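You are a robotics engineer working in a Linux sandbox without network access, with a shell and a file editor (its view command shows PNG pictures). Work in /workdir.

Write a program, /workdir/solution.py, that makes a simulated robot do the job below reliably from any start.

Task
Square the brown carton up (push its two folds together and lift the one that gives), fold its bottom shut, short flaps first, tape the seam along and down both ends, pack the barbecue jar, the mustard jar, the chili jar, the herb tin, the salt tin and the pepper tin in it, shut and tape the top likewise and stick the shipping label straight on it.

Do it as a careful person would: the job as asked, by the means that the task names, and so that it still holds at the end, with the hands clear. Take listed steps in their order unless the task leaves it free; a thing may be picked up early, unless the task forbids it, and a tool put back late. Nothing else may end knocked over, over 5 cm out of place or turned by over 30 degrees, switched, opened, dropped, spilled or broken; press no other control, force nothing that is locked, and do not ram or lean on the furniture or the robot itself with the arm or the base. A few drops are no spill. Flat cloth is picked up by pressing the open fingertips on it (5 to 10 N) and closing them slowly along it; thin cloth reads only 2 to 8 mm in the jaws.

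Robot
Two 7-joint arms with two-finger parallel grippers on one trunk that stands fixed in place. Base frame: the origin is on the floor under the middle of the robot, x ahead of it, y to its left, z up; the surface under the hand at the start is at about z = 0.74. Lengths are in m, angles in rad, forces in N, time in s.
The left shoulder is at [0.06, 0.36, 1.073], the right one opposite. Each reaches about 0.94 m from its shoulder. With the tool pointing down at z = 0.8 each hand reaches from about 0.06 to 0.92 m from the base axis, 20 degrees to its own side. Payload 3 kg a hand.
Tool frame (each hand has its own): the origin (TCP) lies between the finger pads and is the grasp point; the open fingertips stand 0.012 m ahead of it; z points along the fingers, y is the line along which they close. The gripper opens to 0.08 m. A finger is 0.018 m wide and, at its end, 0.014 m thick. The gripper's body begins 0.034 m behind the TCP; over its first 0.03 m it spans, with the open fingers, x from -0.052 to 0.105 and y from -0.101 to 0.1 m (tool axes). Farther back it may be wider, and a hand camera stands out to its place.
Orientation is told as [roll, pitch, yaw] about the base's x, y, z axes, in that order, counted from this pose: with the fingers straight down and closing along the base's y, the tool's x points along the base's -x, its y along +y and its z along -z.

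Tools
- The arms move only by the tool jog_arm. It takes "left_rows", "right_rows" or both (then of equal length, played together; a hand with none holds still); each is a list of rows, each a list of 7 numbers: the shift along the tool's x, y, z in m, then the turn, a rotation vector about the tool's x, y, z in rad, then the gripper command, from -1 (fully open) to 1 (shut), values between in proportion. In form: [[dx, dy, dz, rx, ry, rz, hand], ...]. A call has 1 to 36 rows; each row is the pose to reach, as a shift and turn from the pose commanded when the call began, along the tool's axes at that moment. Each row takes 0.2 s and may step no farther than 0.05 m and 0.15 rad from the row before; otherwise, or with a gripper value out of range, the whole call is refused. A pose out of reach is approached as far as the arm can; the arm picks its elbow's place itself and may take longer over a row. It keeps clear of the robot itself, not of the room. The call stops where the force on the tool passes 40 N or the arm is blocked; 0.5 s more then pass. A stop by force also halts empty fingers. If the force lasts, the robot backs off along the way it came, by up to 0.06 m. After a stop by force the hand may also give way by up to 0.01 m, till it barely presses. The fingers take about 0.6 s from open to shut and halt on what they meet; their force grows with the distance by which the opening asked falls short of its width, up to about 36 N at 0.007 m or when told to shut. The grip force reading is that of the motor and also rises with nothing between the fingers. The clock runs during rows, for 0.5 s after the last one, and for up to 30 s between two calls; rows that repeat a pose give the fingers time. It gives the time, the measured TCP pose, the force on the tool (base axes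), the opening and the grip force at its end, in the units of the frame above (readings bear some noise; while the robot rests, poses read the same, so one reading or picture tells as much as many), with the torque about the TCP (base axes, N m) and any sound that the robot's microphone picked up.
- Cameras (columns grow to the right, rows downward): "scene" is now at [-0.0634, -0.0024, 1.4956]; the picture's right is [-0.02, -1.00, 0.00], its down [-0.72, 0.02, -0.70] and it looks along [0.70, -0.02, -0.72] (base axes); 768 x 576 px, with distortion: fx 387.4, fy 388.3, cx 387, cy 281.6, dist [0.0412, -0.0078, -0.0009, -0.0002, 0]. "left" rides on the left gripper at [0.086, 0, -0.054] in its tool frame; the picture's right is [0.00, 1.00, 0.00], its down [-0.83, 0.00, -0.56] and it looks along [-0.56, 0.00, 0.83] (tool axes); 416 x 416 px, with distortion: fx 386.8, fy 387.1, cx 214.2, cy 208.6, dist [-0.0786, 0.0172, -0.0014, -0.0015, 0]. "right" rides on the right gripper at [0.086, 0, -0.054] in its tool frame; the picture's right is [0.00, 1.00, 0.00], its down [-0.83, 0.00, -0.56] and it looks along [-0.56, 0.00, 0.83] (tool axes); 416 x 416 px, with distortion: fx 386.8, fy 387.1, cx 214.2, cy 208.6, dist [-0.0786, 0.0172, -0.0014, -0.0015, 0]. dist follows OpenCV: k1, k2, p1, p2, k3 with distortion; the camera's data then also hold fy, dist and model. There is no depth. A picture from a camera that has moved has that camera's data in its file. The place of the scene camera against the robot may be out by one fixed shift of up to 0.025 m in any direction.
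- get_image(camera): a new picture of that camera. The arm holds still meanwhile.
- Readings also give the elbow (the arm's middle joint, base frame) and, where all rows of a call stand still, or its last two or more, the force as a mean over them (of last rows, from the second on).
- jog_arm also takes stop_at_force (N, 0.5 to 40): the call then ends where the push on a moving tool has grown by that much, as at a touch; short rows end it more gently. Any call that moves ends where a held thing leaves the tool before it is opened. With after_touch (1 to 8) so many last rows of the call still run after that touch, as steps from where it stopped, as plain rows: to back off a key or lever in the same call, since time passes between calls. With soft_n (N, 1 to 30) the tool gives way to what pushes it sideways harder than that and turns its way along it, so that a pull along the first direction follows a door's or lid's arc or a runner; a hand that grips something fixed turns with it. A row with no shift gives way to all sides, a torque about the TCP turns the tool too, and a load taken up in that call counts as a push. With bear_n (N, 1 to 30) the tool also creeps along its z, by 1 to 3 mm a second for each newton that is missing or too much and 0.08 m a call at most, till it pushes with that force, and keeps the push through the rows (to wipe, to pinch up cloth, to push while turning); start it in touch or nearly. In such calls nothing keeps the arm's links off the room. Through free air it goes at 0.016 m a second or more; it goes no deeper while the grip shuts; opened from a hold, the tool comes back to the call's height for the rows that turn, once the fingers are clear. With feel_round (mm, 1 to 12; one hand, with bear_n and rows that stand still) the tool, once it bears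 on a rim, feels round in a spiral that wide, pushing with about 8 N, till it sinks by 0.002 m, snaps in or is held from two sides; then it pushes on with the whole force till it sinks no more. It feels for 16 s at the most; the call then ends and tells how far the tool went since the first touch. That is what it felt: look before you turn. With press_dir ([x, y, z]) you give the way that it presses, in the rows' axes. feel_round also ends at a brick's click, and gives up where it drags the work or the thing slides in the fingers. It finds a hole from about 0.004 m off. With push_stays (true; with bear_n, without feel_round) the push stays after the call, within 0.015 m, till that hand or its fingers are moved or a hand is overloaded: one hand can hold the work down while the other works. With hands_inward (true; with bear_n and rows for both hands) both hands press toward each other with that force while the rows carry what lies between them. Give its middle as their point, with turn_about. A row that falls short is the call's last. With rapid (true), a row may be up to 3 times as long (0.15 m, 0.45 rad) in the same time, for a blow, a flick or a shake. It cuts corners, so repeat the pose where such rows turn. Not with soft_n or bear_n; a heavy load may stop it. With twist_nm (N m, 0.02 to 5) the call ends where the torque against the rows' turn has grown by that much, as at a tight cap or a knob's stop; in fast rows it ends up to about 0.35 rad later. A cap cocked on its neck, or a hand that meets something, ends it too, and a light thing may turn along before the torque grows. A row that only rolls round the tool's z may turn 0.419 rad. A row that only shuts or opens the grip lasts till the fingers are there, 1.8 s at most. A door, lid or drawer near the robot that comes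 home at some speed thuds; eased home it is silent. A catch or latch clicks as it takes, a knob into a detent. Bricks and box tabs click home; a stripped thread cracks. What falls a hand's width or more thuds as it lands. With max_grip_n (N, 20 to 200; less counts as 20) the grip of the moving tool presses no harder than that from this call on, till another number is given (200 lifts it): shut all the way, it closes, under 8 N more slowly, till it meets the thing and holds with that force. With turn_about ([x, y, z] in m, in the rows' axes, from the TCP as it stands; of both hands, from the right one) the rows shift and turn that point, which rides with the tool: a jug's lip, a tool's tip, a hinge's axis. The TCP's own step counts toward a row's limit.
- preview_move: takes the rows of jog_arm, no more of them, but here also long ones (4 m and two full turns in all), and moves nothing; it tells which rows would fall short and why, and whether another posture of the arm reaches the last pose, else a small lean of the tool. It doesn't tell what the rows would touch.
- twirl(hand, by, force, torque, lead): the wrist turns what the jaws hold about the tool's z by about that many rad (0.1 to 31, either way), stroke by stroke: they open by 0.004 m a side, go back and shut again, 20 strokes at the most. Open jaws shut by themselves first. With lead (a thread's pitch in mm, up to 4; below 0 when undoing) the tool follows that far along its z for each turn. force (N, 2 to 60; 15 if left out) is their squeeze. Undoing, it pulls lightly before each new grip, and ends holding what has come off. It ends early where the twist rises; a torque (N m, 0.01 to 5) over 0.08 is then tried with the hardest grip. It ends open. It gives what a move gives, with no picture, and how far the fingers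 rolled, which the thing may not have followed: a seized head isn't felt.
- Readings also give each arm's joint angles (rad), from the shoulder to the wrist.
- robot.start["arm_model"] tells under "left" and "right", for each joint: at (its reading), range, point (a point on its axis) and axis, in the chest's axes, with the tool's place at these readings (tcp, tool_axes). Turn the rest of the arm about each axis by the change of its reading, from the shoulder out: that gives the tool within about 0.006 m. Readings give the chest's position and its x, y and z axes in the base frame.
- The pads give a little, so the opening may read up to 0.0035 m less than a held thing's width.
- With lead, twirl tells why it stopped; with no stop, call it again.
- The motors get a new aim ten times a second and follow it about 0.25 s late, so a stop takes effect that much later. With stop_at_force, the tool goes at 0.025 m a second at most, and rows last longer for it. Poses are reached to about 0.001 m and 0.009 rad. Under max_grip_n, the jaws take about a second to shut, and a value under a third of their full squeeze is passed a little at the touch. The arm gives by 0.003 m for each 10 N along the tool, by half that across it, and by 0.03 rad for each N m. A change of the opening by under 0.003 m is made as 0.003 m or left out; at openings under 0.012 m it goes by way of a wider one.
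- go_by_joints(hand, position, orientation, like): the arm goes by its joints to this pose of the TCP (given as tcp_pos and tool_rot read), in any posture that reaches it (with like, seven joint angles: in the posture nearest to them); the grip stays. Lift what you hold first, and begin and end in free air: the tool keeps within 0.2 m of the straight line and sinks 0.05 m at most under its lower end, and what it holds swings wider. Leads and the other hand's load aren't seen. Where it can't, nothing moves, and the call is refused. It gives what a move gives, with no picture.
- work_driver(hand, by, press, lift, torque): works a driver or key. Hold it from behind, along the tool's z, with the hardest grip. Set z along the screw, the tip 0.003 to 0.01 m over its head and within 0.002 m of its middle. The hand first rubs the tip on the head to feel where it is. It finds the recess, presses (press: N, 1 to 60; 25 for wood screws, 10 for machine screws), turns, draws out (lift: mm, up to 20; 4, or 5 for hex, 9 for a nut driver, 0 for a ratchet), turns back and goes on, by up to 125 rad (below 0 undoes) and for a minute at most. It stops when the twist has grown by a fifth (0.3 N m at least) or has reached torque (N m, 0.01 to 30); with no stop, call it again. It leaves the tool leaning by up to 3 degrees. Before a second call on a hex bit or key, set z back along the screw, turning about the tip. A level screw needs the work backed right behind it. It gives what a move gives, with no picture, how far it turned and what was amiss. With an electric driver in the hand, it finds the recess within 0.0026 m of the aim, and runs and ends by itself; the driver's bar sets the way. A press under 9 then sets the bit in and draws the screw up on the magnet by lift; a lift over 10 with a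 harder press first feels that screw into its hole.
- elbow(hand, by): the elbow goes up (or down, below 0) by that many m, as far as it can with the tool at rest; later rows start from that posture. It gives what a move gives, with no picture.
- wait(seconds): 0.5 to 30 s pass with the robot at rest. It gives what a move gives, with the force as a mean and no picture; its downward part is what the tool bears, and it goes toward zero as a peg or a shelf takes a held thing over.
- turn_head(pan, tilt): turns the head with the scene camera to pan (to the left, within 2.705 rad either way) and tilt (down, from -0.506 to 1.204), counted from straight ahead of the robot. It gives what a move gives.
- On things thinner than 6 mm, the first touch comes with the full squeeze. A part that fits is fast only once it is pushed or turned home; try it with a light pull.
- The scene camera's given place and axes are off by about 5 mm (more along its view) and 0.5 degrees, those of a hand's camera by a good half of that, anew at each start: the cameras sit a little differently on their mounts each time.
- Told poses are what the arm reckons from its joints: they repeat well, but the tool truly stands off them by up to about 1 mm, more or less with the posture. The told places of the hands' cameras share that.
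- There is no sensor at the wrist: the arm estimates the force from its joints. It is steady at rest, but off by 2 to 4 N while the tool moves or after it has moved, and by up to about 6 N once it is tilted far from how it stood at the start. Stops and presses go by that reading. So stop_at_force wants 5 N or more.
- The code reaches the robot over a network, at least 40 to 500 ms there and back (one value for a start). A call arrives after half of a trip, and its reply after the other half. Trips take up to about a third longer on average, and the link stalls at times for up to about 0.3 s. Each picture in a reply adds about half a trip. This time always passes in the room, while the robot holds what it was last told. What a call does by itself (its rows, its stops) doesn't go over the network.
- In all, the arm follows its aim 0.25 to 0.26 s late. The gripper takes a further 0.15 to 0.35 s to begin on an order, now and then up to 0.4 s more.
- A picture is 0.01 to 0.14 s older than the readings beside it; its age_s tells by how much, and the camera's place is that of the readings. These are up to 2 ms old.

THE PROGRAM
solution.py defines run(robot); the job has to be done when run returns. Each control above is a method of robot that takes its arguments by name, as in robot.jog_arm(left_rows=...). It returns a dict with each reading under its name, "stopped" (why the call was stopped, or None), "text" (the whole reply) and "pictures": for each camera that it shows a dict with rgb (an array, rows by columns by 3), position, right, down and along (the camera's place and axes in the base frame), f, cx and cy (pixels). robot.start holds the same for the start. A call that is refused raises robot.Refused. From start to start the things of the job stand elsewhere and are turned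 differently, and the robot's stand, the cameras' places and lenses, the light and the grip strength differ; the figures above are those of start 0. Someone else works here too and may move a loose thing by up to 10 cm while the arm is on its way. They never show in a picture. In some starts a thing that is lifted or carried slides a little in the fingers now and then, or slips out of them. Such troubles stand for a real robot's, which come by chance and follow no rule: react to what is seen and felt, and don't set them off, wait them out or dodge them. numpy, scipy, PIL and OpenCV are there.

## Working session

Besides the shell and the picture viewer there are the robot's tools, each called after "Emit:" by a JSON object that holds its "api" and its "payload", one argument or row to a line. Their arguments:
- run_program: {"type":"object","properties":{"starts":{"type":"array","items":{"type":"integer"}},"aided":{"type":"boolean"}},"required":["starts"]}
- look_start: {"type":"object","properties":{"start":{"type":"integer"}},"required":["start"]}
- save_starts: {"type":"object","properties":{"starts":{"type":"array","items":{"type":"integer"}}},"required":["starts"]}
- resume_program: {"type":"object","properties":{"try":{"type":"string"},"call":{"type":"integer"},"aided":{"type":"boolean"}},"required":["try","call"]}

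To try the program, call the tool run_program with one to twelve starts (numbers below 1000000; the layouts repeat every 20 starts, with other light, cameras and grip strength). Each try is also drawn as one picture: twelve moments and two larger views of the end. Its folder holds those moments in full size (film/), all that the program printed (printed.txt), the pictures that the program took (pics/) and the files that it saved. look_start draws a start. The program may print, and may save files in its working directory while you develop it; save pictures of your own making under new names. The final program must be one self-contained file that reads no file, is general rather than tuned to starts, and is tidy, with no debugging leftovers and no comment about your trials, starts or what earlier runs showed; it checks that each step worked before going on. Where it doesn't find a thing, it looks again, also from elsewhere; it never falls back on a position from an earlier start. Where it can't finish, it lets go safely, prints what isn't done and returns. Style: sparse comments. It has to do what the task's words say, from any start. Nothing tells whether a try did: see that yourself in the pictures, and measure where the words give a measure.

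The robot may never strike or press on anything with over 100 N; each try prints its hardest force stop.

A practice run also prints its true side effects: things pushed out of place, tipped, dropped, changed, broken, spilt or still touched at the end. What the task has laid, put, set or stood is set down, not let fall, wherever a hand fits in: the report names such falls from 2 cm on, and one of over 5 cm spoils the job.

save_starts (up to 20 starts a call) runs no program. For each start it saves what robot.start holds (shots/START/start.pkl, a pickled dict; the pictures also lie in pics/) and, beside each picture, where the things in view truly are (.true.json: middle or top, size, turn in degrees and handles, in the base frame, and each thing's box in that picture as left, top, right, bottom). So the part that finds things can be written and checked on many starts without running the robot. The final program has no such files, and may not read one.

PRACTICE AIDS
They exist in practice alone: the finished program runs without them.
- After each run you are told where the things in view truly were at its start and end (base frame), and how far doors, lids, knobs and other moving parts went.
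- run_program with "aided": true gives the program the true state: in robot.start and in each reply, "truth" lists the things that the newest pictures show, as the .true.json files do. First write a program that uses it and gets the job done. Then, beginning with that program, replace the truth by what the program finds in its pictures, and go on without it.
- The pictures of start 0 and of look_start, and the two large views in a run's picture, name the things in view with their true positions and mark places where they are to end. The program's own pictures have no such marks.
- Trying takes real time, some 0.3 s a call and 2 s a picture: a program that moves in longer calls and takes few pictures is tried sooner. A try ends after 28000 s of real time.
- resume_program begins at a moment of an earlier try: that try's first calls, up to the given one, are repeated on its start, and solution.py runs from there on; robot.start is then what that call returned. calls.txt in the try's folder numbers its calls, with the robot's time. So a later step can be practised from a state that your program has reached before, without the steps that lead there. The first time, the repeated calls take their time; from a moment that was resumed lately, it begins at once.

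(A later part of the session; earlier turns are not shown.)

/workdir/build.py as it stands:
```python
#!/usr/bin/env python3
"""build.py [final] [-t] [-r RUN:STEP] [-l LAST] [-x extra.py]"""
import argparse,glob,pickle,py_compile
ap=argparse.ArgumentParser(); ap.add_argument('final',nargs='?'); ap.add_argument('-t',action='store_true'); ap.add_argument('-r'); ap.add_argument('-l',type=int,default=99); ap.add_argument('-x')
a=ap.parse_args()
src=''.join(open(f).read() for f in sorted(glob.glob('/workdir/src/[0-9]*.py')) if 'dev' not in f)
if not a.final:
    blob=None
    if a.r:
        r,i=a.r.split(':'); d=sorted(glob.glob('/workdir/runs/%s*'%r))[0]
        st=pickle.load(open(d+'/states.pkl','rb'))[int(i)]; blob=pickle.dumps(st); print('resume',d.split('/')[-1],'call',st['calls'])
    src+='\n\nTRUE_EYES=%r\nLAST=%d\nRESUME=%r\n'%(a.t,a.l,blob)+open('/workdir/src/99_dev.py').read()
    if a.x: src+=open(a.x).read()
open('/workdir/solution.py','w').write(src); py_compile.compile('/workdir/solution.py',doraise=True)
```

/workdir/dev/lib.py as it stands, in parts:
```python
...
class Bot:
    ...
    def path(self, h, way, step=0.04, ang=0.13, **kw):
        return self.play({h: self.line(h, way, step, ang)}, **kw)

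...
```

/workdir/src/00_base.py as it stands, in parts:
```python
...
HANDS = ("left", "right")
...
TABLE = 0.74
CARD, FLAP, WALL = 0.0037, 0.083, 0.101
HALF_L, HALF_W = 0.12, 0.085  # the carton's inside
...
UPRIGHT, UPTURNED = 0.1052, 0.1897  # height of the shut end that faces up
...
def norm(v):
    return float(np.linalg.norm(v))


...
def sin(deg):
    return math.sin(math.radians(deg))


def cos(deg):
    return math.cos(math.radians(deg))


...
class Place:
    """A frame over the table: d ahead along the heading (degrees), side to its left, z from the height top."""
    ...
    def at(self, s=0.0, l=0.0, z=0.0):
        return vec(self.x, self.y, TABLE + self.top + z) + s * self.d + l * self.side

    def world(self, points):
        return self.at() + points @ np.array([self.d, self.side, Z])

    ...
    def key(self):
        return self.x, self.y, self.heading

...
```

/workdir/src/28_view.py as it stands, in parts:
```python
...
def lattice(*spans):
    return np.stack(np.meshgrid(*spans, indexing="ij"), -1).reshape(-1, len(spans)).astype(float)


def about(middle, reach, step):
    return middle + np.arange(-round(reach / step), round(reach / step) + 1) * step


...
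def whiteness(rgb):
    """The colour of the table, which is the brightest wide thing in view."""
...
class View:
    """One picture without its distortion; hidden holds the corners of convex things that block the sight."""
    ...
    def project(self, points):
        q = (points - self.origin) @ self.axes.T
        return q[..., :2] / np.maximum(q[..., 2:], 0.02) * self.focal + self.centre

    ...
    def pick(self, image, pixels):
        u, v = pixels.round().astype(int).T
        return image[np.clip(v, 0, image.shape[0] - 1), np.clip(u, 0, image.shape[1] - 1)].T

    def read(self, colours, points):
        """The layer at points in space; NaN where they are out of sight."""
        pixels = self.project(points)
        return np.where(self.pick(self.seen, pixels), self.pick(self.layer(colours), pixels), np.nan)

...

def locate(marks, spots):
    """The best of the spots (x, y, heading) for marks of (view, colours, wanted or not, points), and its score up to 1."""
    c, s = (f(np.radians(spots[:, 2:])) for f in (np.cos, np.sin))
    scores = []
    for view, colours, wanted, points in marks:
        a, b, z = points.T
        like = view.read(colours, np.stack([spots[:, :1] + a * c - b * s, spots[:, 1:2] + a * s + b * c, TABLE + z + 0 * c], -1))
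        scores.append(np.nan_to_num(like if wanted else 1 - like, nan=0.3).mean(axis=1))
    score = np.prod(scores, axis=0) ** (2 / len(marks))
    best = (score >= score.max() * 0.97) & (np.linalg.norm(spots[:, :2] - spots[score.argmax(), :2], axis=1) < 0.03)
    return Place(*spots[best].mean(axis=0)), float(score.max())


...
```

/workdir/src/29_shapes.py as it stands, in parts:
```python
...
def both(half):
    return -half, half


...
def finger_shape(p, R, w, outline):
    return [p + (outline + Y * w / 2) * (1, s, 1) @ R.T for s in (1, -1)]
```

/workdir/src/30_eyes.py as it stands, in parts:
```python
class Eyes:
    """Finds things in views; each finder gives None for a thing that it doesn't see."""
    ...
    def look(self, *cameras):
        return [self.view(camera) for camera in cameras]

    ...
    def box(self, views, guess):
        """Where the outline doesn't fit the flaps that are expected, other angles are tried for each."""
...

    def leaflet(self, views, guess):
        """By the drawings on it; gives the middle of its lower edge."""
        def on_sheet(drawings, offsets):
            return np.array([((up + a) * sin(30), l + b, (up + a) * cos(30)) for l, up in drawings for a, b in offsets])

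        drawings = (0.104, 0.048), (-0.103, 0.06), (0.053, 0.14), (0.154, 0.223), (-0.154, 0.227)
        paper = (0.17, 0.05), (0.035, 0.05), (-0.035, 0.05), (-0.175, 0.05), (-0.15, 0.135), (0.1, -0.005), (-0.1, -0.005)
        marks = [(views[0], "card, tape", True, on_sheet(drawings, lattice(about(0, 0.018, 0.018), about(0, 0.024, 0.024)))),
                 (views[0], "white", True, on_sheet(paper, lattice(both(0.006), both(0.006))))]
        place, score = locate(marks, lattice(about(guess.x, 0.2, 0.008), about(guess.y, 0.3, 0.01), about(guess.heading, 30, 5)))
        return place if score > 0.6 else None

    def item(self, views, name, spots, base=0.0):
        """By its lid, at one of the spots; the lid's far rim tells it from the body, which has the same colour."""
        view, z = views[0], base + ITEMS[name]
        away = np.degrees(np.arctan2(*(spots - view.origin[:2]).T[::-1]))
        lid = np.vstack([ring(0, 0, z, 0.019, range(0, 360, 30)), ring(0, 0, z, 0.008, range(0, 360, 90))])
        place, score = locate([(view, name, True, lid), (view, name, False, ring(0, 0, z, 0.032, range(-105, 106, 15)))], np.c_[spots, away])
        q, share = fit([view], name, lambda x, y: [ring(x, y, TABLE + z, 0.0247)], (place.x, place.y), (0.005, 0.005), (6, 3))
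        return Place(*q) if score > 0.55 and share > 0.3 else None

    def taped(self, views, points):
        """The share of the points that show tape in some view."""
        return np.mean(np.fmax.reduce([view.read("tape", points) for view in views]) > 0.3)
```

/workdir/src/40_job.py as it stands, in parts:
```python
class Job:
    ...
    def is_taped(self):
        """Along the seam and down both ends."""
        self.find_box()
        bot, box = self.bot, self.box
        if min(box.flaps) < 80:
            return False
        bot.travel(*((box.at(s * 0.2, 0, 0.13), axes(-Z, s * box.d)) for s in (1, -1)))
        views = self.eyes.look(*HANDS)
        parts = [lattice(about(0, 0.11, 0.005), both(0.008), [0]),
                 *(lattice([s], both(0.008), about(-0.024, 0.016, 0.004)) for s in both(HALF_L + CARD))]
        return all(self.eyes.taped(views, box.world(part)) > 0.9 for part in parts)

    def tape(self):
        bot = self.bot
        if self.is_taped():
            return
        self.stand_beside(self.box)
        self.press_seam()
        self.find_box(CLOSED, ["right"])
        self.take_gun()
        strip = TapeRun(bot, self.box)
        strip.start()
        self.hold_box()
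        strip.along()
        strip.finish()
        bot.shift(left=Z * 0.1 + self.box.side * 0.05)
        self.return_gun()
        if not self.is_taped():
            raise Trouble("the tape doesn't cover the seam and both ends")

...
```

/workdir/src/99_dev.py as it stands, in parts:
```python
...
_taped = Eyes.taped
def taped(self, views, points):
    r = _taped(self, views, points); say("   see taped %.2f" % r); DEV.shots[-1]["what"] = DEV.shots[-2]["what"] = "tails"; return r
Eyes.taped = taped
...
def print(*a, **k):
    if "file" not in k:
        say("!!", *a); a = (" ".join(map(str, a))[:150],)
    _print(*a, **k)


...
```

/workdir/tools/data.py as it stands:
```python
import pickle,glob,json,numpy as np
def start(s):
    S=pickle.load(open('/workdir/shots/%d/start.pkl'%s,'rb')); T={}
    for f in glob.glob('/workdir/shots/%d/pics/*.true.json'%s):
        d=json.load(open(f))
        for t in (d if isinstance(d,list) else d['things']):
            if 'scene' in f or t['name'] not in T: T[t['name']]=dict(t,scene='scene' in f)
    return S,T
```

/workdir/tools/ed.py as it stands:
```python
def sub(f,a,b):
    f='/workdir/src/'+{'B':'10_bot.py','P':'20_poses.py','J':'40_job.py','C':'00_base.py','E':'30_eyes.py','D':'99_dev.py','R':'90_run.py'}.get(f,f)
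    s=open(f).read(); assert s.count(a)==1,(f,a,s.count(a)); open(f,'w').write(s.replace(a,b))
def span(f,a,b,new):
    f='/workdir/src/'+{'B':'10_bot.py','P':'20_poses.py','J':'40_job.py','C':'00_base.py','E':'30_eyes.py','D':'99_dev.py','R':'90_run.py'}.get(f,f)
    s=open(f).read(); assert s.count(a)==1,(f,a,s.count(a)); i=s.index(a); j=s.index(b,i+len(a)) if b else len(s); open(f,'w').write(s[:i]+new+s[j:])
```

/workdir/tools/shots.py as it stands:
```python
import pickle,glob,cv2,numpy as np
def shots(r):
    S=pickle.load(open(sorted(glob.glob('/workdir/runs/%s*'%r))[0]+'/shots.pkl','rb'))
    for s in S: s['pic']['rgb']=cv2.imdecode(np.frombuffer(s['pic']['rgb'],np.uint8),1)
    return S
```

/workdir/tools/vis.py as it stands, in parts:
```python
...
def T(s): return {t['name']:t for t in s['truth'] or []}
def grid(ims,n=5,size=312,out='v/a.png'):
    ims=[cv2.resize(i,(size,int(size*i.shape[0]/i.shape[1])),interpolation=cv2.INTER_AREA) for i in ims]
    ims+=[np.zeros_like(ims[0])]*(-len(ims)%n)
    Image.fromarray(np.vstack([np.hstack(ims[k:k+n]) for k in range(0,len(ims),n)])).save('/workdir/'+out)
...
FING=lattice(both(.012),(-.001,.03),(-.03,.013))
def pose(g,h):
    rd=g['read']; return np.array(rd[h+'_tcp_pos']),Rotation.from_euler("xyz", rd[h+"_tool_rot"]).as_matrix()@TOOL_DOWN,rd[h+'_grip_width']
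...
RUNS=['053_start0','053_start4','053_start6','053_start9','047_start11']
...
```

View /workdir/v/a.png

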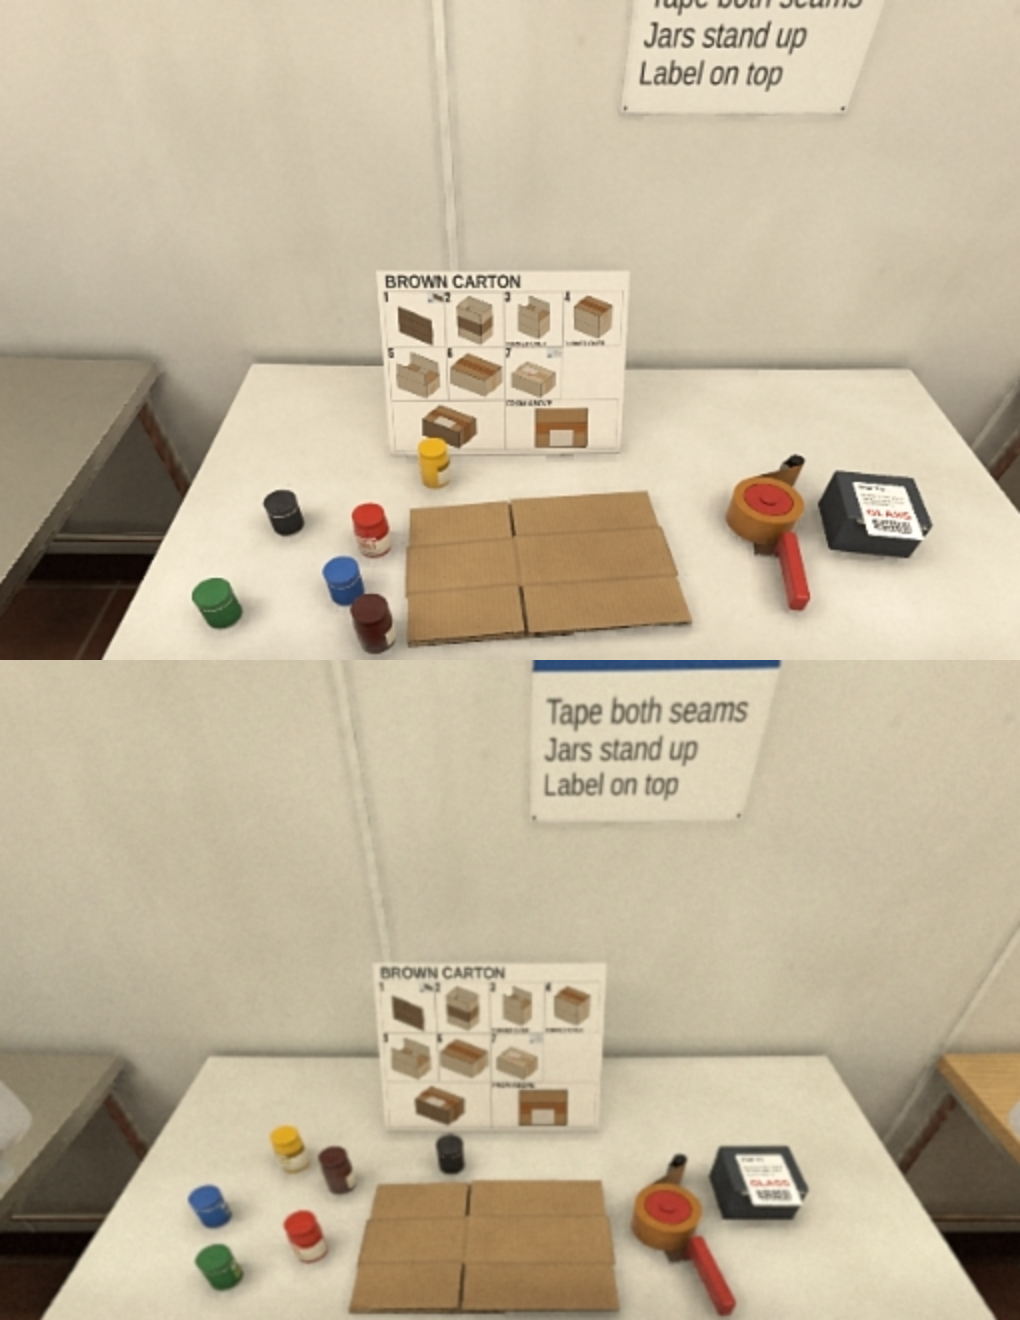

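```bash
cd /workdir && cat > /tmp/t2.py <<'E'
import sys; sys.path.insert(0,'/workdir/tools')
from vis import *
ims=[]
for k in range(20):
    S,Tr=start(k)
    t=Tr.get('leaflet')
    if not t: print(k,'none'); continue
    pl=Place(*Place(*t["centre"][:2], t["yaw"] + 90).at(-0.075)[:2], t["yaw"] + 90)
    pic=S['pictures']['scene']; v=View(pic,whiteness(pic['rgb']),np.zeros(3))
    up,l=np.meshgrid(np.arange(0.32,-0.02,-0.002),np.arange(0.23,-0.23,-0.002),indexing='ij')
    P=pl.world(np.stack([up*sin(30),l,up*cos(30)],-1).reshape(-1,3))
    px=v.project(P).reshape(*up.shape,2).astype(np.float32)
    ims.append(np.clip(cv2.remap(v.rgb,px[...,0],px[...,1],cv2.INTER_LINEAR)*210,0,255).astype(np.uint8))
    print(k,np.array(pl.key()))
grid(ims,4,345)
E
python3 /tmp/t2.py
```

```text
0 none
1 none
2 none
3 none
4 none
5 none
6 none
7 none
8 [ 0.788 -0.094  5.   ]
9 [ 0.751 -0.13   6.   ]
10 none
11 [ 0.707 -0.109  9.   ]
12 none
13 none
14 none
15 [ 0.761  0.048 -1.   ]
16 none
17 none
18 none
19 [0.85  0.047 8.   ]
```

View /workdir/v/a.png

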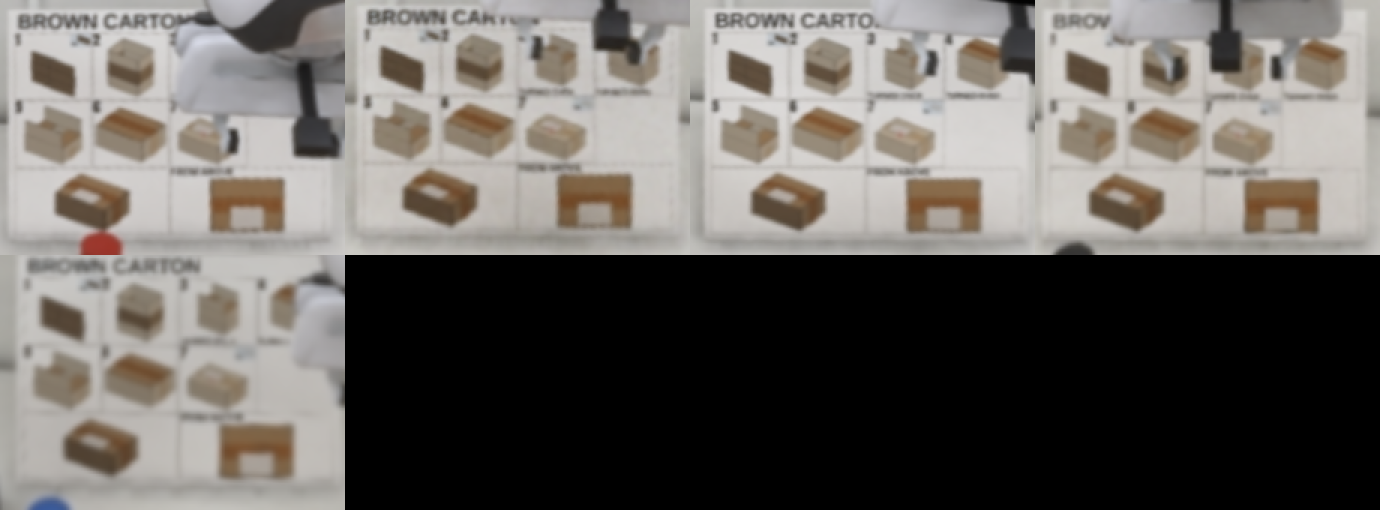

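```bash
cd /workdir && cat > /tmp/e.py <<'E'
import sys; sys.path.insert(0,'/workdir/tools')
from ed import *
span('28_view.py','def locate(marks, spots):','    score = np.prod','''def placed(spots, points):
    """The points of a thing for each of its spots (x, y, heading)."""
    (a, b, z), (c, s) = points.T, (f(np.radians(spots[:, 2:])) for f in (np.cos, np.sin))
    return np.stack([spots[:, :1] + a * c - b * s, spots[:, 1:2] + a * s + b * c, TABLE + z + 0 * c], -1)


def locate(marks, spots):
    """The best of the spots for marks of (view, colours, wanted or not, points), and its score up to 1."""
    scores = []
    for view, colours, wanted, points in marks:
        like = view.read(colours, placed(spots, points))
        scores.append(np.nan_to_num(like if wanted else 1 - like, nan=0.3).mean(axis=1))
''')
span('E','    def leaflet(self, views, guess):','    def item(','''    def leaflet(self, views, guess):
        """By the pattern of its nine drawings; gives the middle of its lower edge."""
        drawings = np.vstack([lattice((0.156, 0.055, -0.05), (0.226, 0.139)), (-0.154, 0.228), (0.107, 0.05), (-0.1, 0.05)])
        paper = np.vstack([lattice((0.205, 0.106, 0.002, -0.102, -0.2), (0.226,)), lattice((0.205, -0.115, -0.155, -0.195), (0.139,)),
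                           lattice((0.18, 0.03, -0.025, -0.18), (0.03, 0.07)), lattice((0.16, 0.055), (0.093, 0.183))])
        drawings = (drawings[:, None] + lattice(both(0.014), both(0.01))).reshape(-1, 2)
        l, up = np.vstack([drawings, paper, paper]).T
        bright = np.arange(len(l)) >= len(drawings)
        spots = lattice(about(guess.x, 0.2, 0.008), about(guess.y, 0.3, 0.008), about(guess.heading, 24, 4))
        view = views[0]
        blue = view.pick(view.rgb[..., 2], view.project(placed(spots, np.c_[up * sin(30), l, up * cos(30)])))
        match = (blue[:, bright].mean(axis=1) - blue[:, ~bright].mean(axis=1)) * bright.std() / (blue.std(axis=1) + 0.01)
        return Place(*spots[match.argmax()]) if match.max() > 0.68 else None

''')
span('E','    def taped(',None,'''    def taped(self, views, box, points):
        """The share of the points on the carton that some view shows in another colour than the card on both sides."""
        contrasts = []
        for view in views:
            pixels = [view.project(box.world(points + Y * l)) for l in (0, -0.048, 0.048)]
            middle, *sides = (np.c_[view.pick(view.tint, p).T, 0.2 * np.log(view.pick(view.rgb[..., 1], p))] for p in pixels)
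            contrasts.append(np.linalg.norm(middle - sides, axis=2).min(axis=0) * np.prod([view.pick(view.seen, p) for p in pixels], axis=0))
        return np.mean(np.max(contrasts, axis=0) > 0.09)
''')
E
python3 /tmp/e.py; cat > /tmp/t2.py <<'E'
import sys,time; sys.path.insert(0,'/workdir/tools')
from vis import *
import inspect
src=open('/workdir/src/30_eyes.py').read().replace("return Place(*spots[match.argmax()]) if match.max() > 0.68 else None","return Place(*spots[match.argmax()]),match.max()")
exec(src)
E=Eyes(None)
def tp(t): return np.array(Place(*Place(*t["centre"][:2], t["yaw"] + 90).at(-0.075)[:2], t["yaw"] + 90).key()) if t else None
for k in range(20):
    S,Tr=start(k)
    pic=S['pictures']['scene']; v=View(pic,whiteness(pic['rgb']),np.zeros(3))
    t0=time.time(); p,m=E.leaflet([v],Place(0.8,0)); print(k,np.array(p.key()),'%.2f'%m,tp(Tr.get('leaflet')),'%.1f'%(time.time()-t0))
for r in RUNS+['054_start1','054_start2']:
    for s in [g for g in shots(r) if g['cam']=='scene'][:4]:
        v=View(s['pic'],whiteness(s['pic']['rgb']),np.zeros(3)); p,m=E.leaflet([v],Place(0.8,0)); print(r,np.array(p.key()),'%.2f'%m,tp(T(s).get('leaflet')))
E
python3 /tmp/t2.py
```

```text
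0 [ 0.84   0.048 12.   ] 0.84 None 0.4
1 [  0.896   0.248 -16.   ] 0.56 None 0.2
2 [0.824 0.032 0.   ] 0.69 None 0.2
3 [ 0.88   0.056 -4.   ] 0.70 None 0.2
4 [  0.888  -0.024 -12.   ] 0.77 None 0.2
5 [ 0.8  -0.12  4.  ] 0.72 None 0.2
6 [  0.952   0.168 -24.   ] 0.51 None 0.2
7 [  0.936   0.088 -24.   ] 0.61 None 0.2
8 [ 0.768 -0.072 -8.   ] 0.76 [ 0.788 -0.094  5.   ] 0.3
9 [ 0.768 -0.12   4.   ] 0.90 [ 0.751 -0.13   6.   ] 0.2
10 [ 0.912  0.208 -8.   ] 0.61 None 0.2
11 [ 0.704 -0.112  8.   ] 0.86 [ 0.707 -0.109  9.   ] 0.2
12 [ 0.816 -0.008 12.   ] 0.89 None 0.2
13 [ 0.808 -0.032 -8.   ] 0.64 None 0.2
14 [ 0.88  -0.112  0.   ] 0.82 None 0.2
15 [0.752 0.04  0.   ] 0.88 [ 0.761  0.048 -1.   ] 0.2
16 [ 0.904 -0.104  4.   ] 0.76 None 0.4
17 [ 0.6   -0.008 -4.   ] 0.45 None 0.2
18 [0.824 0.04  0.   ] 0.75 None 0.2
19 [ 0.888  0.04  12.   ] 0.88 [0.85  0.047 8.   ] 0.2
053_start0 [ 0.84   0.048 12.   ] 0.90 None
053_start0 [ 0.84   0.048 12.   ] 0.89 [0.834 0.047 8.   ]
053_start4 [ 0.912 -0.048  4.   ] 0.90 None
053_start6 [  0.904  -0.048 -12.   ] 0.90 None
053_start9 [ 0.768 -0.12   4.   ] 0.90 None
047_start11 [ 0.712 -0.104  8.   ] 0.90 None
047_start11 [ 0.808  0.304 20.   ] 0.52 None
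054_start1 [0.88  0.024 0.   ] 0.90 None
054_start1 [0.88  0.024 0.   ] 0.90 None
054_start1 [0.88  0.024 0.   ] 0.90 None
054_start1 [0.872 0.008 4.   ] 0.90 None
054_start2 [0.848 0.04  4.   ] 0.90 None
054_start2 [0.848 0.04  4.   ] 0.90 None
054_start2 [0.848 0.04  4.   ] 0.90 None
054_start2 [0.848 0.048 0.   ] 0.90 None
```

```bash
cd /workdir && cat > /tmp/e.py <<'E'
import sys; sys.path.insert(0,'/workdir/tools')
from ed import *
sub('E','match.max() > 0.68','match.max() > 0.75')
sub('J','about(-0.024, 0.016, 0.004)','about(-0.026, 0.016, 0.004)')
sub('J','self.eyes.taped(views, box.world(part)) > 0.9','self.eyes.taped(views, box, part) > 0.85')
sub('D','def taped(self, views, points):\n    r = _taped(self, views, points)','def taped(self, views, box, points):\n    r = _taped(self, views, box, points)')
E
python3 /tmp/e.py; cat > /tmp/t1.py <<'E'
import sys; sys.path.insert(0,'/workdir/tools')
from vis import *
S=shots('054_start1')
tl=[s for s in S if s.get('what')=='tails']
box=Place(0.576,-0.024,21.9,UPTURNED)
def V(s):
    h=s['cam']
    prev=[g for g in S if 'shifts' in g and g['call']<s['call']][-1]
    shifts=prev['shifts'][h]; best=sorted(shifts)[len(shifts)//2:]
    return View(s['pic'],prev['white'][h],np.median(best,axis=0)[1:],finger_shape(*pose(s,h),FING))
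parts = [lattice(about(0, 0.11, 0.005), both(0.008), [0]),*(lattice([s], both(0.008), about(-0.026, 0.016, 0.004)) for s in both(HALF_L + CARD)), lattice([0.1237], both(0.008), about(-0.082, 0.012, 0.004)),lattice([-0.1237], both(0.008), about(-0.082, 0.012, 0.004))]
for k in range(0,8,2):
    vs=[V(s) for s in tl[k:k+2]]
    print([Eyes(None).taped(vs,box,p) for p in parts])
E
python3 /tmp/t1.py; nproc; ./build.py
```

```text
[np.float64(1.0), np.float64(1.0), np.float64(1.0), np.float64(1.0), np.float64(1.0)]
[np.float64(1.0), np.float64(1.0), np.float64(1.0), np.float64(1.0), np.float64(1.0)]
[np.float64(1.0), np.float64(1.0), np.float64(1.0), np.float64(1.0), np.float64(1.0)]
[np.float64(1.0), np.float64(1.0), np.float64(1.0), np.float64(1.0), np.float64(1.0)]
2
```

```bash
cd /workdir && cat > /tmp/e.py <<'E'
import sys; sys.path.insert(0,'/workdir/tools')
from ed import *
span('E','    def taped(',None,'''    def taped(self, view, box, points):
        """The share of the points on the carton that have another colour than the card on both sides."""
        pixels = [view.project(box.world(points + Y * l)) for l in (0, -0.048, 0.048)]
        middle, *sides = (np.c_[view.pick(view.tint, p).T, 0.2 * np.log(view.pick(view.rgb[..., 1], p))] for p in pixels)
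        return np.mean((np.linalg.norm(middle - sides, axis=2).min(axis=0) > 0.08) * view.pick(view.seen, pixels[0]))
''')
span('J','        views = self.eyes.look(*HANDS)\n        parts = [lattice(about(0, 0.11','    def tape(self)','''        parts = lattice(about(0.055, 0.055, 0.005), both(0.008), [0]), lattice([HALF_L + CARD], both(0.008), about(-0.026, 0.016, 0.004))
        return all(self.eyes.taped(view, box, part * (s, 1, 1)) > 0.85 for view, s in zip(self.eyes.look(*HANDS), (1, -1)) for part in parts)

''')
E
python3 /tmp/e.py; cat >> /tmp/t1.py <<'E'
E
sed -i '/^parts/,$d' /tmp/t1.py; cat >> /tmp/t1.py <<'E'
parts = lattice(about(0.055, 0.055, 0.005), both(0.008), [0]), lattice([HALF_L + CARD], both(0.008), about(-0.026, 0.016, 0.004)),lattice([0.1237], both(0.008), about(-0.082, 0.012, 0.004))
for k in range(0,8,2):
    vs=[V(s) for s in tl[k:k+2]]
    print([round(float(Eyes(None).taped(v,box,p*(s,1,1))),2) for v,s in zip(vs,(1,-1)) for p in parts])
E
python3 /tmp/t1.py; ./build.py
```

```text
[1.0, 1.0, 0.0, 1.0, 1.0, 0.0]
[1.0, 1.0, 0.0, 1.0, 1.0, 0.0]
[1.0, 1.0, 0.0, 1.0, 1.0, 0.0]
[1.0, 1.0, 0.0, 1.0, 1.0, 0.0]
```

Emit:
{"api": "run_program", "payload": {
  "starts": [0,1,2,3,5,7],
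  "aided": true
}}

```text
start 0: the program ran to its end; ended at 1248 s after 742 calls; force stops 0; side effects: mo label is still touched; picture: runs/055_start0/film.png
truly, at the start (base frame, m): brown carton middle [0.512, 0.084, 0.742], turned -61.0 degrees; barbecue jar middle [0.465, 0.264, 0.777], turned 22.0 degrees; brown carton inside top [0.473, 0.062, 0.828], turned -61.0 degrees; mustard jar middle [0.435, 0.365, 0.777], turned 168.0 degrees; chili jar middle [0.551, 0.35, 0.777], turned -133.0 degrees; herb tin middle [0.716, 0.383, 0.769], turned 56.0 degrees; salt tin middle [0.562, 0.464, 0.769], turned 70.0 degrees; pepper tin middle [0.732, 0.114, 0.769], turned 121.0 degrees; shipping label middle [0.65, -0.486, 0.815], turned -91.0 degrees; brown carton back bottom flap middle [0.511, -0.11, 0.752], turned to 0.0 degrees (shut 90.0, open 0.0); brown carton left wall middle [0.496, 0.115, 0.749], turned to 2.0 degrees (shut 90.0, open 0.0); brown carton back wall middle [0.594, -0.065, 0.752], turned to 178.0 degrees (shut 90.0, open 0.0); brown carton left top flap middle [0.575, 0.158, 0.749], turned to 0.0 degrees (shut 90.0, open 0.0); brown carton left bottom flap middle [0.417, 0.072, 0.749], turned to 0.0 degrees (shut 90.0, open 0.0); red tape gun middle [0.575, -0.31, 0.769], turned 0.0 degrees; brown carton back top flap middle [0.676, -0.021, 0.752], turned to 0.0 degrees (shut 90.0, open 0.0)
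truly, at the end (base frame, m): brown carton middle [0.508, 0.088, 0.792], turned 21.0 degrees; shipping label middle [0.308, -0.54, 1.132], turned -86.0 degrees
truly, parts that move: brown carton back bottom flap turns from 90 (shut) to 0 (open) degrees: 0 at the start, -109.9 to 90.3 on the way, 90 at the end; brown carton left wall turns from 90 (shut) to 0 (open) degrees: 2 at the start, 2 to 132 on the way, 87.8 at the end; brown carton back wall turns from 90 (shut) to 0 (open) degrees: 178 at the start, 48 to 178 on the way, 92.2 at the end; brown carton left top flap turns from 90 (shut) to 0 (open) degrees: 0 at the start, -121.1 to 100.6 on the way, 90 at the end; brown carton left bottom flap turns from 90 (shut) to 0 (open) degrees: 0 at the start, -0.2 to 109.6 on the way, 89.7 at the end; brown carton back top flap turns from 90 (shut) to 0 (open) degrees: 0 at the start, -111 to 90.3 on the way, 90.2 at the end; brown carton front bottom flap turns from 90 (shut) to 0 (open) degrees: 0 at the start, -110.1 to 90.3 on the way, 90 at the end; brown carton front top flap turns from 90 (shut) to 0 (open) degrees: 0 at the start, -111.1 to 90.3 on the way, 90.3 at the end
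pack the barbecue jar: a move fell short (stopped in row 5 (left hand): the held thing left the tool; the commanded pose is now the measured one)
tape the top: a move fell short (stopped in row 4 (right hand): the held thing left the tool; the commanded pose is now the measured one)
stick the label on: it found no way there; nothing moved
stick the label on: can't find the label
stick the label on: can't find the label
stick the label on: can't find the label
FAILED in stick the label on Trouble('gave up')

start 1: the program ran to its end; ended at 1193 s after 626 calls; force stops 0; side effects: none; picture: runs/055_start1/film.png
truly, at the start (base frame, m): barbecue jar middle [0.436, 0.185, 0.777], turned 87.0 degrees; brown carton inside top [0.525, 0.034, 0.828], turned -84.0 degrees; mustard jar middle [0.772, 0.131, 0.777], turned 60.0 degrees; chili jar middle [0.611, 0.214, 0.777], turned -107.0 degrees; herb tin middle [0.473, 0.407, 0.769], turned 137.0 degrees; salt tin middle [0.515, 0.24, 0.769], turned 163.0 degrees; pepper tin middle [0.654, 0.359, 0.769], turned 146.0 degrees; shipping label middle [0.626, -0.569, 0.815], turned -99.0 degrees; brown carton back bottom flap middle [0.493, -0.14, 0.752], turned to 0.0 degrees (shut 90.0, open 0.0); brown carton back wall middle [0.586, -0.131, 0.752], turned to 178.0 degrees (shut 90.0, open 0.0); brown carton front bottom flap middle [0.476, 0.029, 0.742], turned to 0.0 degrees (shut 90.0, open 0.0); brown carton left bottom flap middle [0.477, 0.065, 0.749], turned to 0.0 degrees (shut 90.0, open 0.0); brown carton left wall middle [0.566, 0.073, 0.749], turned to 2.0 degrees (shut 90.0, open 0.0); brown carton back top flap middle [0.679, -0.122, 0.752], turned to 0.0 degrees (shut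 90.0, open 0.0); brown carton front top flap middle [0.663, 0.047, 0.742], turned to 0.0 degrees (shut 90.0, open 0.0); brown carton left top flap middle [0.656, 0.082, 0.749], turned to 0.0 degrees (shut 90.0, open 0.0)
truly, at the end (base frame, m): brown carton middle [0.523, 0.046, 0.792], turned 21.0 degrees; shipping label middle [0.581, -0.069, 0.845], turned -69.0 degrees
truly, parts that move: brown carton back bottom flap turns from 90 (shut) to 0 (open) degrees: 0 at the start, -109.6 to 90.3 on the way, 90 at the end; brown carton back wall turns from 90 (shut) to 0 (open) degrees: 178 at the start, 47.3 to 178 on the way, 92.2 at the end; brown carton front bottom flap turns from 90 (shut) to 0 (open) degrees: 0 at the start, -110.6 to 90.3 on the way, 90 at the end; brown carton left bottom flap turns from 90 (shut) to 0 (open) degrees: 0 at the start, 0 to 107.3 on the way, 89.7 at the end; brown carton left wall turns from 90 (shut) to 0 (open) degrees: 2 at the start, 2 to 132.7 on the way, 87.8 at the end; brown carton back top flap turns from 90 (shut) to 0 (open) degrees: 0 at the start, -110.7 to 90.3 on the way, 90.2 at the end; brown carton front top flap turns from 90 (shut) to 0 (open) degrees: 0 at the start, -111.4 to 90.3 on the way, 90.2 at the end; brown carton left top flap turns from 90 (shut) to 0 (open) degrees: 0 at the start, -122.7 to 101.8 on the way, 89.9 at the end
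END take the hands away

start 2: the program ran to its end; ended at 1164 s after 716 calls; force stops 0; side effects: mo label is still touched; picture: runs/055_start2/film.png
truly, at the start (base frame, m): brown carton middle [0.535, 0.135, 0.742], turned -90.0 degrees; barbecue jar middle [0.67, 0.317, 0.777], turned 88.0 degrees; brown carton inside top [0.49, 0.135, 0.828], turned -90.0 degrees; mustard jar middle [0.725, 0.414, 0.777], turned -127.0 degrees; chili jar middle [0.518, 0.335, 0.777], turned -136.0 degrees; herb tin middle [0.463, 0.454, 0.769], turned 24.0 degrees; salt tin middle [0.589, 0.512, 0.769], turned 24.0 degrees; pepper tin middle [0.72, 0.122, 0.769], turned 31.0 degrees; shipping label middle [0.61, -0.41, 0.815], turned -90.0 degrees; brown carton back bottom flap middle [0.441, -0.035, 0.752], turned to 0.0 degrees (shut 90.0, open 0.0); brown carton back wall middle [0.535, -0.035, 0.752], turned to 178.0 degrees (shut 90.0, open 0.0); brown carton back top flap middle [0.629, -0.035, 0.752], turned to 0.0 degrees (shut 90.0, open 0.0); brown carton front bottom flap middle [0.441, 0.135, 0.742], turned to 0.0 degrees (shut 90.0, open 0.0); brown carton left bottom flap middle [0.445, 0.17, 0.749], turned to 0.0 degrees (shut 90.0, open 0.0); brown carton left wall middle [0.535, 0.17, 0.749], turned to 2.0 degrees (shut 90.0, open 0.0); brown carton front top flap middle [0.629, 0.135, 0.742], turned to 0.0 degrees (shut 90.0, open 0.0)
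truly, at the end (base frame, m): brown carton middle [0.528, 0.114, 0.792], turned 19.0 degrees; shipping label middle [0.291, -0.543, 1.137], turned 86.0 degrees
truly, parts that move: brown carton back bottom flap turns from 90 (shut) to 0 (open) degrees: 0 at the start, -109.8 to 90.3 on the way, 90 at the end; brown carton back wall turns from 90 (shut) to 0 (open) degrees: 178 at the start, 47.8 to 178 on the way, 90.6 at the end; brown carton back top flap turns from 90 (shut) to 0 (open) degrees: 0 at the start, -109.8 to 90.3 on the way, 90.2 at the end; brown carton front bottom flap turns from 90 (shut) to 0 (open) degrees: 0 at the start, -111.7 to 90.3 on the way, 90 at the end; brown carton left bottom flap turns from 90 (shut) to 0 (open) degrees: 0 at the start, -0.3 to 108.2 on the way, 89.7 at the end; brown carton left wall turns from 90 (shut) to 0 (open) degrees: 2 at the start, 2 to 132.2 on the way, 89.4 at the end; brown carton front top flap turns from 90 (shut) to 0 (open) degrees: 0 at the start, -112.3 to 90.3 on the way, 90.3 at the end; brown carton left top flap turns from 90 (shut) to 0 (open) degrees: 0 at the start, -121.3 to 101.2 on the way, 90 at the end
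clear the work place: missed the chili jar
stick the label on: it found no way there; nothing moved
stick the label on: can't find the label
stick the label on: can't find the label
stick the label on: can't find the label
FAILED in stick the label on Trouble('gave up')

start 3: the program ran to its end; ended at 1317 s after 715 calls; force stops 0; side effects: mo label is still touched; picture: runs/055_start3/film.png
truly, at the start (base frame, m): barbecue jar middle [0.417, 0.307, 0.777], turned 112.0 degrees; brown carton inside top [0.54, 0.135, 0.828], turned -90.0 degrees; mustard jar middle [0.588, 0.349, 0.777], turned -132.0 degrees; chili jar middle [0.678, 0.365, 0.777], turned 127.0 degrees; herb tin middle [0.502, 0.483, 0.769], turned -10.0 degrees; salt tin middle [0.583, 0.492, 0.769], turned 86.0 degrees; pepper tin middle [0.663, 0.483, 0.769], turned -163.0 degrees; shipping label middle [0.66, -0.41, 0.815], turned -90.0 degrees; brown carton back bottom flap middle [0.491, -0.035, 0.752], turned to 0.0 degrees (shut 90.0, open 0.0); brown carton back wall middle [0.585, -0.035, 0.752], turned to 178.0 degrees (shut 90.0, open 0.0); brown carton front bottom flap middle [0.491, 0.135, 0.742], turned to 0.0 degrees (shut 90.0, open 0.0); brown carton back top flap middle [0.679, -0.035, 0.752], turned to 0.0 degrees (shut 90.0, open 0.0); brown carton left bottom flap middle [0.495, 0.17, 0.749], turned to 0.0 degrees (shut 90.0, open 0.0); brown carton left wall middle [0.585, 0.17, 0.749], turned to 2.0 degrees (shut 90.0, open 0.0); brown carton front top flap middle [0.679, 0.135, 0.742], turned to 0.0 degrees (shut 90.0, open 0.0); brown carton left top flap middle [0.675, 0.17, 0.749], turned to 0.0 degrees (shut 90.0, open 0.0)
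truly, at the end (base frame, m): brown carton middle [0.549, 0.115, 0.792], turned 16.0 degrees; shipping label middle [0.308, -0.539, 1.134], turned -90.0 degrees
truly, parts that move: brown carton back bottom flap turns from 90 (shut) to 0 (open) degrees: 0 at the start, -109.6 to 90.3 on the way, 90 at the end; brown carton back wall turns from 90 (shut) to 0 (open) degrees: 178 at the start, 47.4 to 178 on the way, 92.2 at the end; brown carton front bottom flap turns from 90 (shut) to 0 (open) degrees: 0 at the start, -111.8 to 90.3 on the way, 90 at the end; brown carton back top flap turns from 90 (shut) to 0 (open) degrees: 0 at the start, -110.6 to 90.3 on the way, 90.2 at the end; brown carton left bottom flap turns from 90 (shut) to 0 (open) degrees: 0 at the start, -0.2 to 110.4 on the way, 89.7 at the end; brown carton left wall turns from 90 (shut) to 0 (open) degrees: 2 at the start, 2 to 132.6 on the way, 87.8 at the end; brown carton front top flap turns from 90 (shut) to 0 (open) degrees: 0 at the start, -112.2 to 90.3 on the way, 90.3 at the end; brown carton left top flap turns from 90 (shut) to 0 (open) degrees: 0 at the start, -121.6 to 102.6 on the way, 90 at the end
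clear the work place: missed the mustard jar
clear the work place: a move fell short (stopped in row 4 (left hand): the held thing left the tool; the commanded pose is now the measured one)
stick the label on: it found no way there; nothing moved
stick the label on: can't find the label
stick the label on: can't find the label
stick the label on: can't find the label
FAILED in stick the label on Trouble('gave up')

start 5: the program ran to its end; ended at 798 s after 421 calls; force stops 1, the hardest at 48 N; side effects: none; picture: runs/055_start5/film.png
truly, at the start (base frame, m): barbecue jar middle [0.557, 0.36, 0.777], turned 21.0 degrees; brown carton inside top [0.44, -0.015, 0.828], turned -90.0 degrees; mustard jar middle [0.566, 0.267, 0.777], turned -2.0 degrees; chili jar middle [0.673, 0.063, 0.777], turned 95.0 degrees; herb tin middle [0.639, 0.19, 0.769], turned -44.0 degrees; salt tin middle [0.486, 0.218, 0.769], turned -149.0 degrees; pepper tin middle [0.64, 0.307, 0.769], turned 97.0 degrees; shipping label middle [0.56, -0.56, 0.815], turned -90.0 degrees; brown carton back top flap middle [0.579, -0.185, 0.752], turned to 0.0 degrees (shut 90.0, open 0.0); brown carton back wall middle [0.485, -0.185, 0.752], turned to 178.0 degrees (shut 90.0, open 0.0); brown carton front top flap middle [0.579, -0.015, 0.742], turned to 0.0 degrees (shut 90.0, open 0.0); brown carton left top flap middle [0.575, 0.02, 0.749], turned to 0.0 degrees (shut 90.0, open 0.0); brown carton left wall middle [0.485, 0.02, 0.749], turned to 2.0 degrees (shut 90.0, open 0.0); brown carton back bottom flap middle [0.391, -0.185, 0.752], turned to 0.0 degrees (shut 90.0, open 0.0); brown carton front bottom flap middle [0.391, -0.015, 0.742], turned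 to 0.0 degrees (shut 90.0, open 0.0); brown carton left bottom flap middle [0.395, 0.02, 0.749], turned to 0.0 degrees (shut 90.0, open 0.0)
truly, at the end (base frame, m): brown carton middle [0.547, -0.025, 0.876], turned 141.0 degrees; barbecue jar middle [0.557, 0.36, 0.777], turned 21.0 degrees; mustard jar middle [0.566, 0.267, 0.777], turned -2.0 degrees; chili jar middle [0.759, 0.19, 0.777], turned 97.0 degrees; herb tin middle [0.658, 0.201, 0.769], turned -42.0 degrees; salt tin middle [0.429, 0.263, 0.769], turned -145.0 degrees; pepper tin middle [0.64, 0.307, 0.769], turned 97.0 degrees; shipping label middle [0.56, -0.56, 0.815], turned -90.0 degrees
truly, parts that move: brown carton back top flap turns from 90 (shut) to 0 (open) degrees: 0 at the start, 0 to 0.9 on the way, 0.9 at the end; brown carton back wall turns from 90 (shut) to 0 (open) degrees: 178 at the start, 46.6 to 178 on the way, 90.1 at the end; brown carton front top flap turns from 90 (shut) to 0 (open) degrees: 0 at the start, 0 to 0.3 on the way, 0.3 at the end; brown carton left top flap turns from 90 (shut) to 0 (open) degrees: 0 at the start, 0 to 0 on the way, -0 at the end; brown carton left wall turns from 90 (shut) to 0 (open) degrees: 2 at the start, 2 to 133.4 on the way, 89.9 at the end; brown carton back bottom flap turns from 90 (shut) to 0 (open) degrees: 0 at the start, -109.2 to 90.3 on the way, 44.3 at the end; brown carton front bottom flap turns from 90 (shut) to 0 (open) degrees: 0 at the start, -111.9 to 90.3 on the way, 44.2 at the end; brown carton left bottom flap turns from 90 (shut) to 0 (open) degrees: 0 at the start, -0.1 to 109.1 on the way, 86.8 at the end
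tape the bottom: a move fell short (stopped in row 3 (left hand): the force on the tool passed its limit at 48 N (the readings are from after the stop
tape the bottom: can't find the carton
tape the bottom: can't find the carton
tape the bottom: can't find the carton
FAILED in tape the bottom Trouble('gave up')

start 7: the program ran to its end; ended at 771 s after 433 calls; force stops 0; side effects: none; picture: runs/055_start7/film.png
truly, at the start (base frame, m): brown carton middle [0.635, 0.035, 0.742], turned -90.0 degrees; barbecue jar middle [0.475, 0.208, 0.777], turned 119.0 degrees; brown carton inside top [0.59, 0.035, 0.828], turned -90.0 degrees; mustard jar middle [0.526, 0.408, 0.777], turned 84.0 degrees; chili jar middle [0.788, 0.212, 0.777], turned 158.0 degrees; herb tin middle [0.491, 0.33, 0.769], turned 177.0 degrees; salt tin middle [0.621, 0.337, 0.769], turned -174.0 degrees; pepper tin middle [0.824, 0.04, 0.769], turned -138.0 degrees; shipping label middle [0.71, -0.51, 0.815], turned -90.0 degrees; brown carton back bottom flap middle [0.541, -0.135, 0.752], turned to 0.0 degrees (shut 90.0, open 0.0); brown carton front bottom flap middle [0.541, 0.035, 0.742], turned to 0.0 degrees (shut 90.0, open 0.0); brown carton right bottom flap middle [0.545, -0.17, 0.745], turned to -0.0 degrees (shut 90.0, open 0.0); brown carton left bottom flap middle [0.545, 0.07, 0.749], turned to 0.0 degrees (shut 90.0, open 0.0); brown carton back wall middle [0.635, -0.135, 0.752], turned to 178.0 degrees (shut 90.0, open 0.0); brown carton left wall middle [0.635, 0.07, 0.749], turned to 2.0 degrees (shut 90.0, open 0.0)
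truly, at the end (base frame, m): brown carton middle [0.532, 0.05, 0.876], turned -163.0 degrees; barbecue jar middle [0.627, 0.439, 0.777], turned 117.0 degrees; brown carton inside top [0.558, -0.032, 0.921], turned -163.0 degrees; mustard jar middle [0.526, 0.408, 0.777], turned 84.0 degrees; chili jar middle [0.788, 0.246, 0.777], turned 160.0 degrees; herb tin middle [0.491, 0.33, 0.769], turned 177.0 degrees; salt tin middle [0.648, 0.339, 0.769], turned -174.0 degrees; pepper tin middle [0.798, 0.347, 0.769], turned -141.0 degrees; red tape gun middle [0.637, -0.359, 0.769], turned 10.0 degrees; brown carton right bottom flap middle [0.483, -0.056, 0.926], turned to 86.9 degrees (shut 90.0, open 0.0); brown carton front bottom flap middle [0.541, 0.021, 0.958], turned to 44.9 degrees (shut 90.0, open 0.0); brown carton back bottom flap middle [0.575, -0.086, 0.958], turned to 44.9 degrees (shut 90.0, open 0.0); brown carton right wall middle [0.442, -0.069, 0.876], turned to 89.9 degrees (shut 90.0, open 0.0); brown carton left bottom flap middle [0.633, -0.009, 0.926], turned to 86.9 degrees (shut 90.0, open 0.0); brown carton back wall middle [0.584, -0.115, 0.876], turned to 90.1 degrees (shut 90.0, open 0.0); brown carton left wall middle [0.674, 0.004, 0.876], turned to 89.9 degrees (shut 90.0, open 0.0)
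truly, parts that move: brown carton back bottom flap turns from 90 (shut) to 0 (open) degrees: 0 at the start, -110.1 to 90.3 on the way, 44.9 at the end; brown carton front bottom flap turns from 90 (shut) to 0 (open) degrees: 0 at the start, -109.9 to 90.3 on the way, 44.9 at the end; brown carton right bottom flap turns from 90 (shut) to 0 (open) degrees: -0 at the start, -0.1 to 108.3 on the way, 86.9 at the end; brown carton left bottom flap turns from 90 (shut) to 0 (open) degrees: 0 at the start, 0 to 106.7 on the way, 86.9 at the end; brown carton back wall turns from 90 (shut) to 0 (open) degrees: 178 at the start, 48.1 to 178 on the way, 90.1 at the end; brown carton left wall turns from 90 (shut) to 0 (open) degrees: 2 at the start, 2 to 131.9 on the way, 89.9 at the end; brown carton left top flap turns from 90 (shut) to 0 (open) degrees: 0 at the start, 0 to 0 on the way, -0 at the end; brown carton front top flap turns from 90 (shut) to 0 (open) degrees: 0 at the start, -0.4 to 0.1 on the way, -0.4 at the end
clear the work place: missed the pepper tin
tape the bottom: the roller doesn't find the carton
tape the bottom: the roller doesn't find the carton
tape the bottom: the roller doesn't find the carton
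tape the bottom: the roller doesn't find the carton
FAILED in tape the bottom Trouble('gave up')
```

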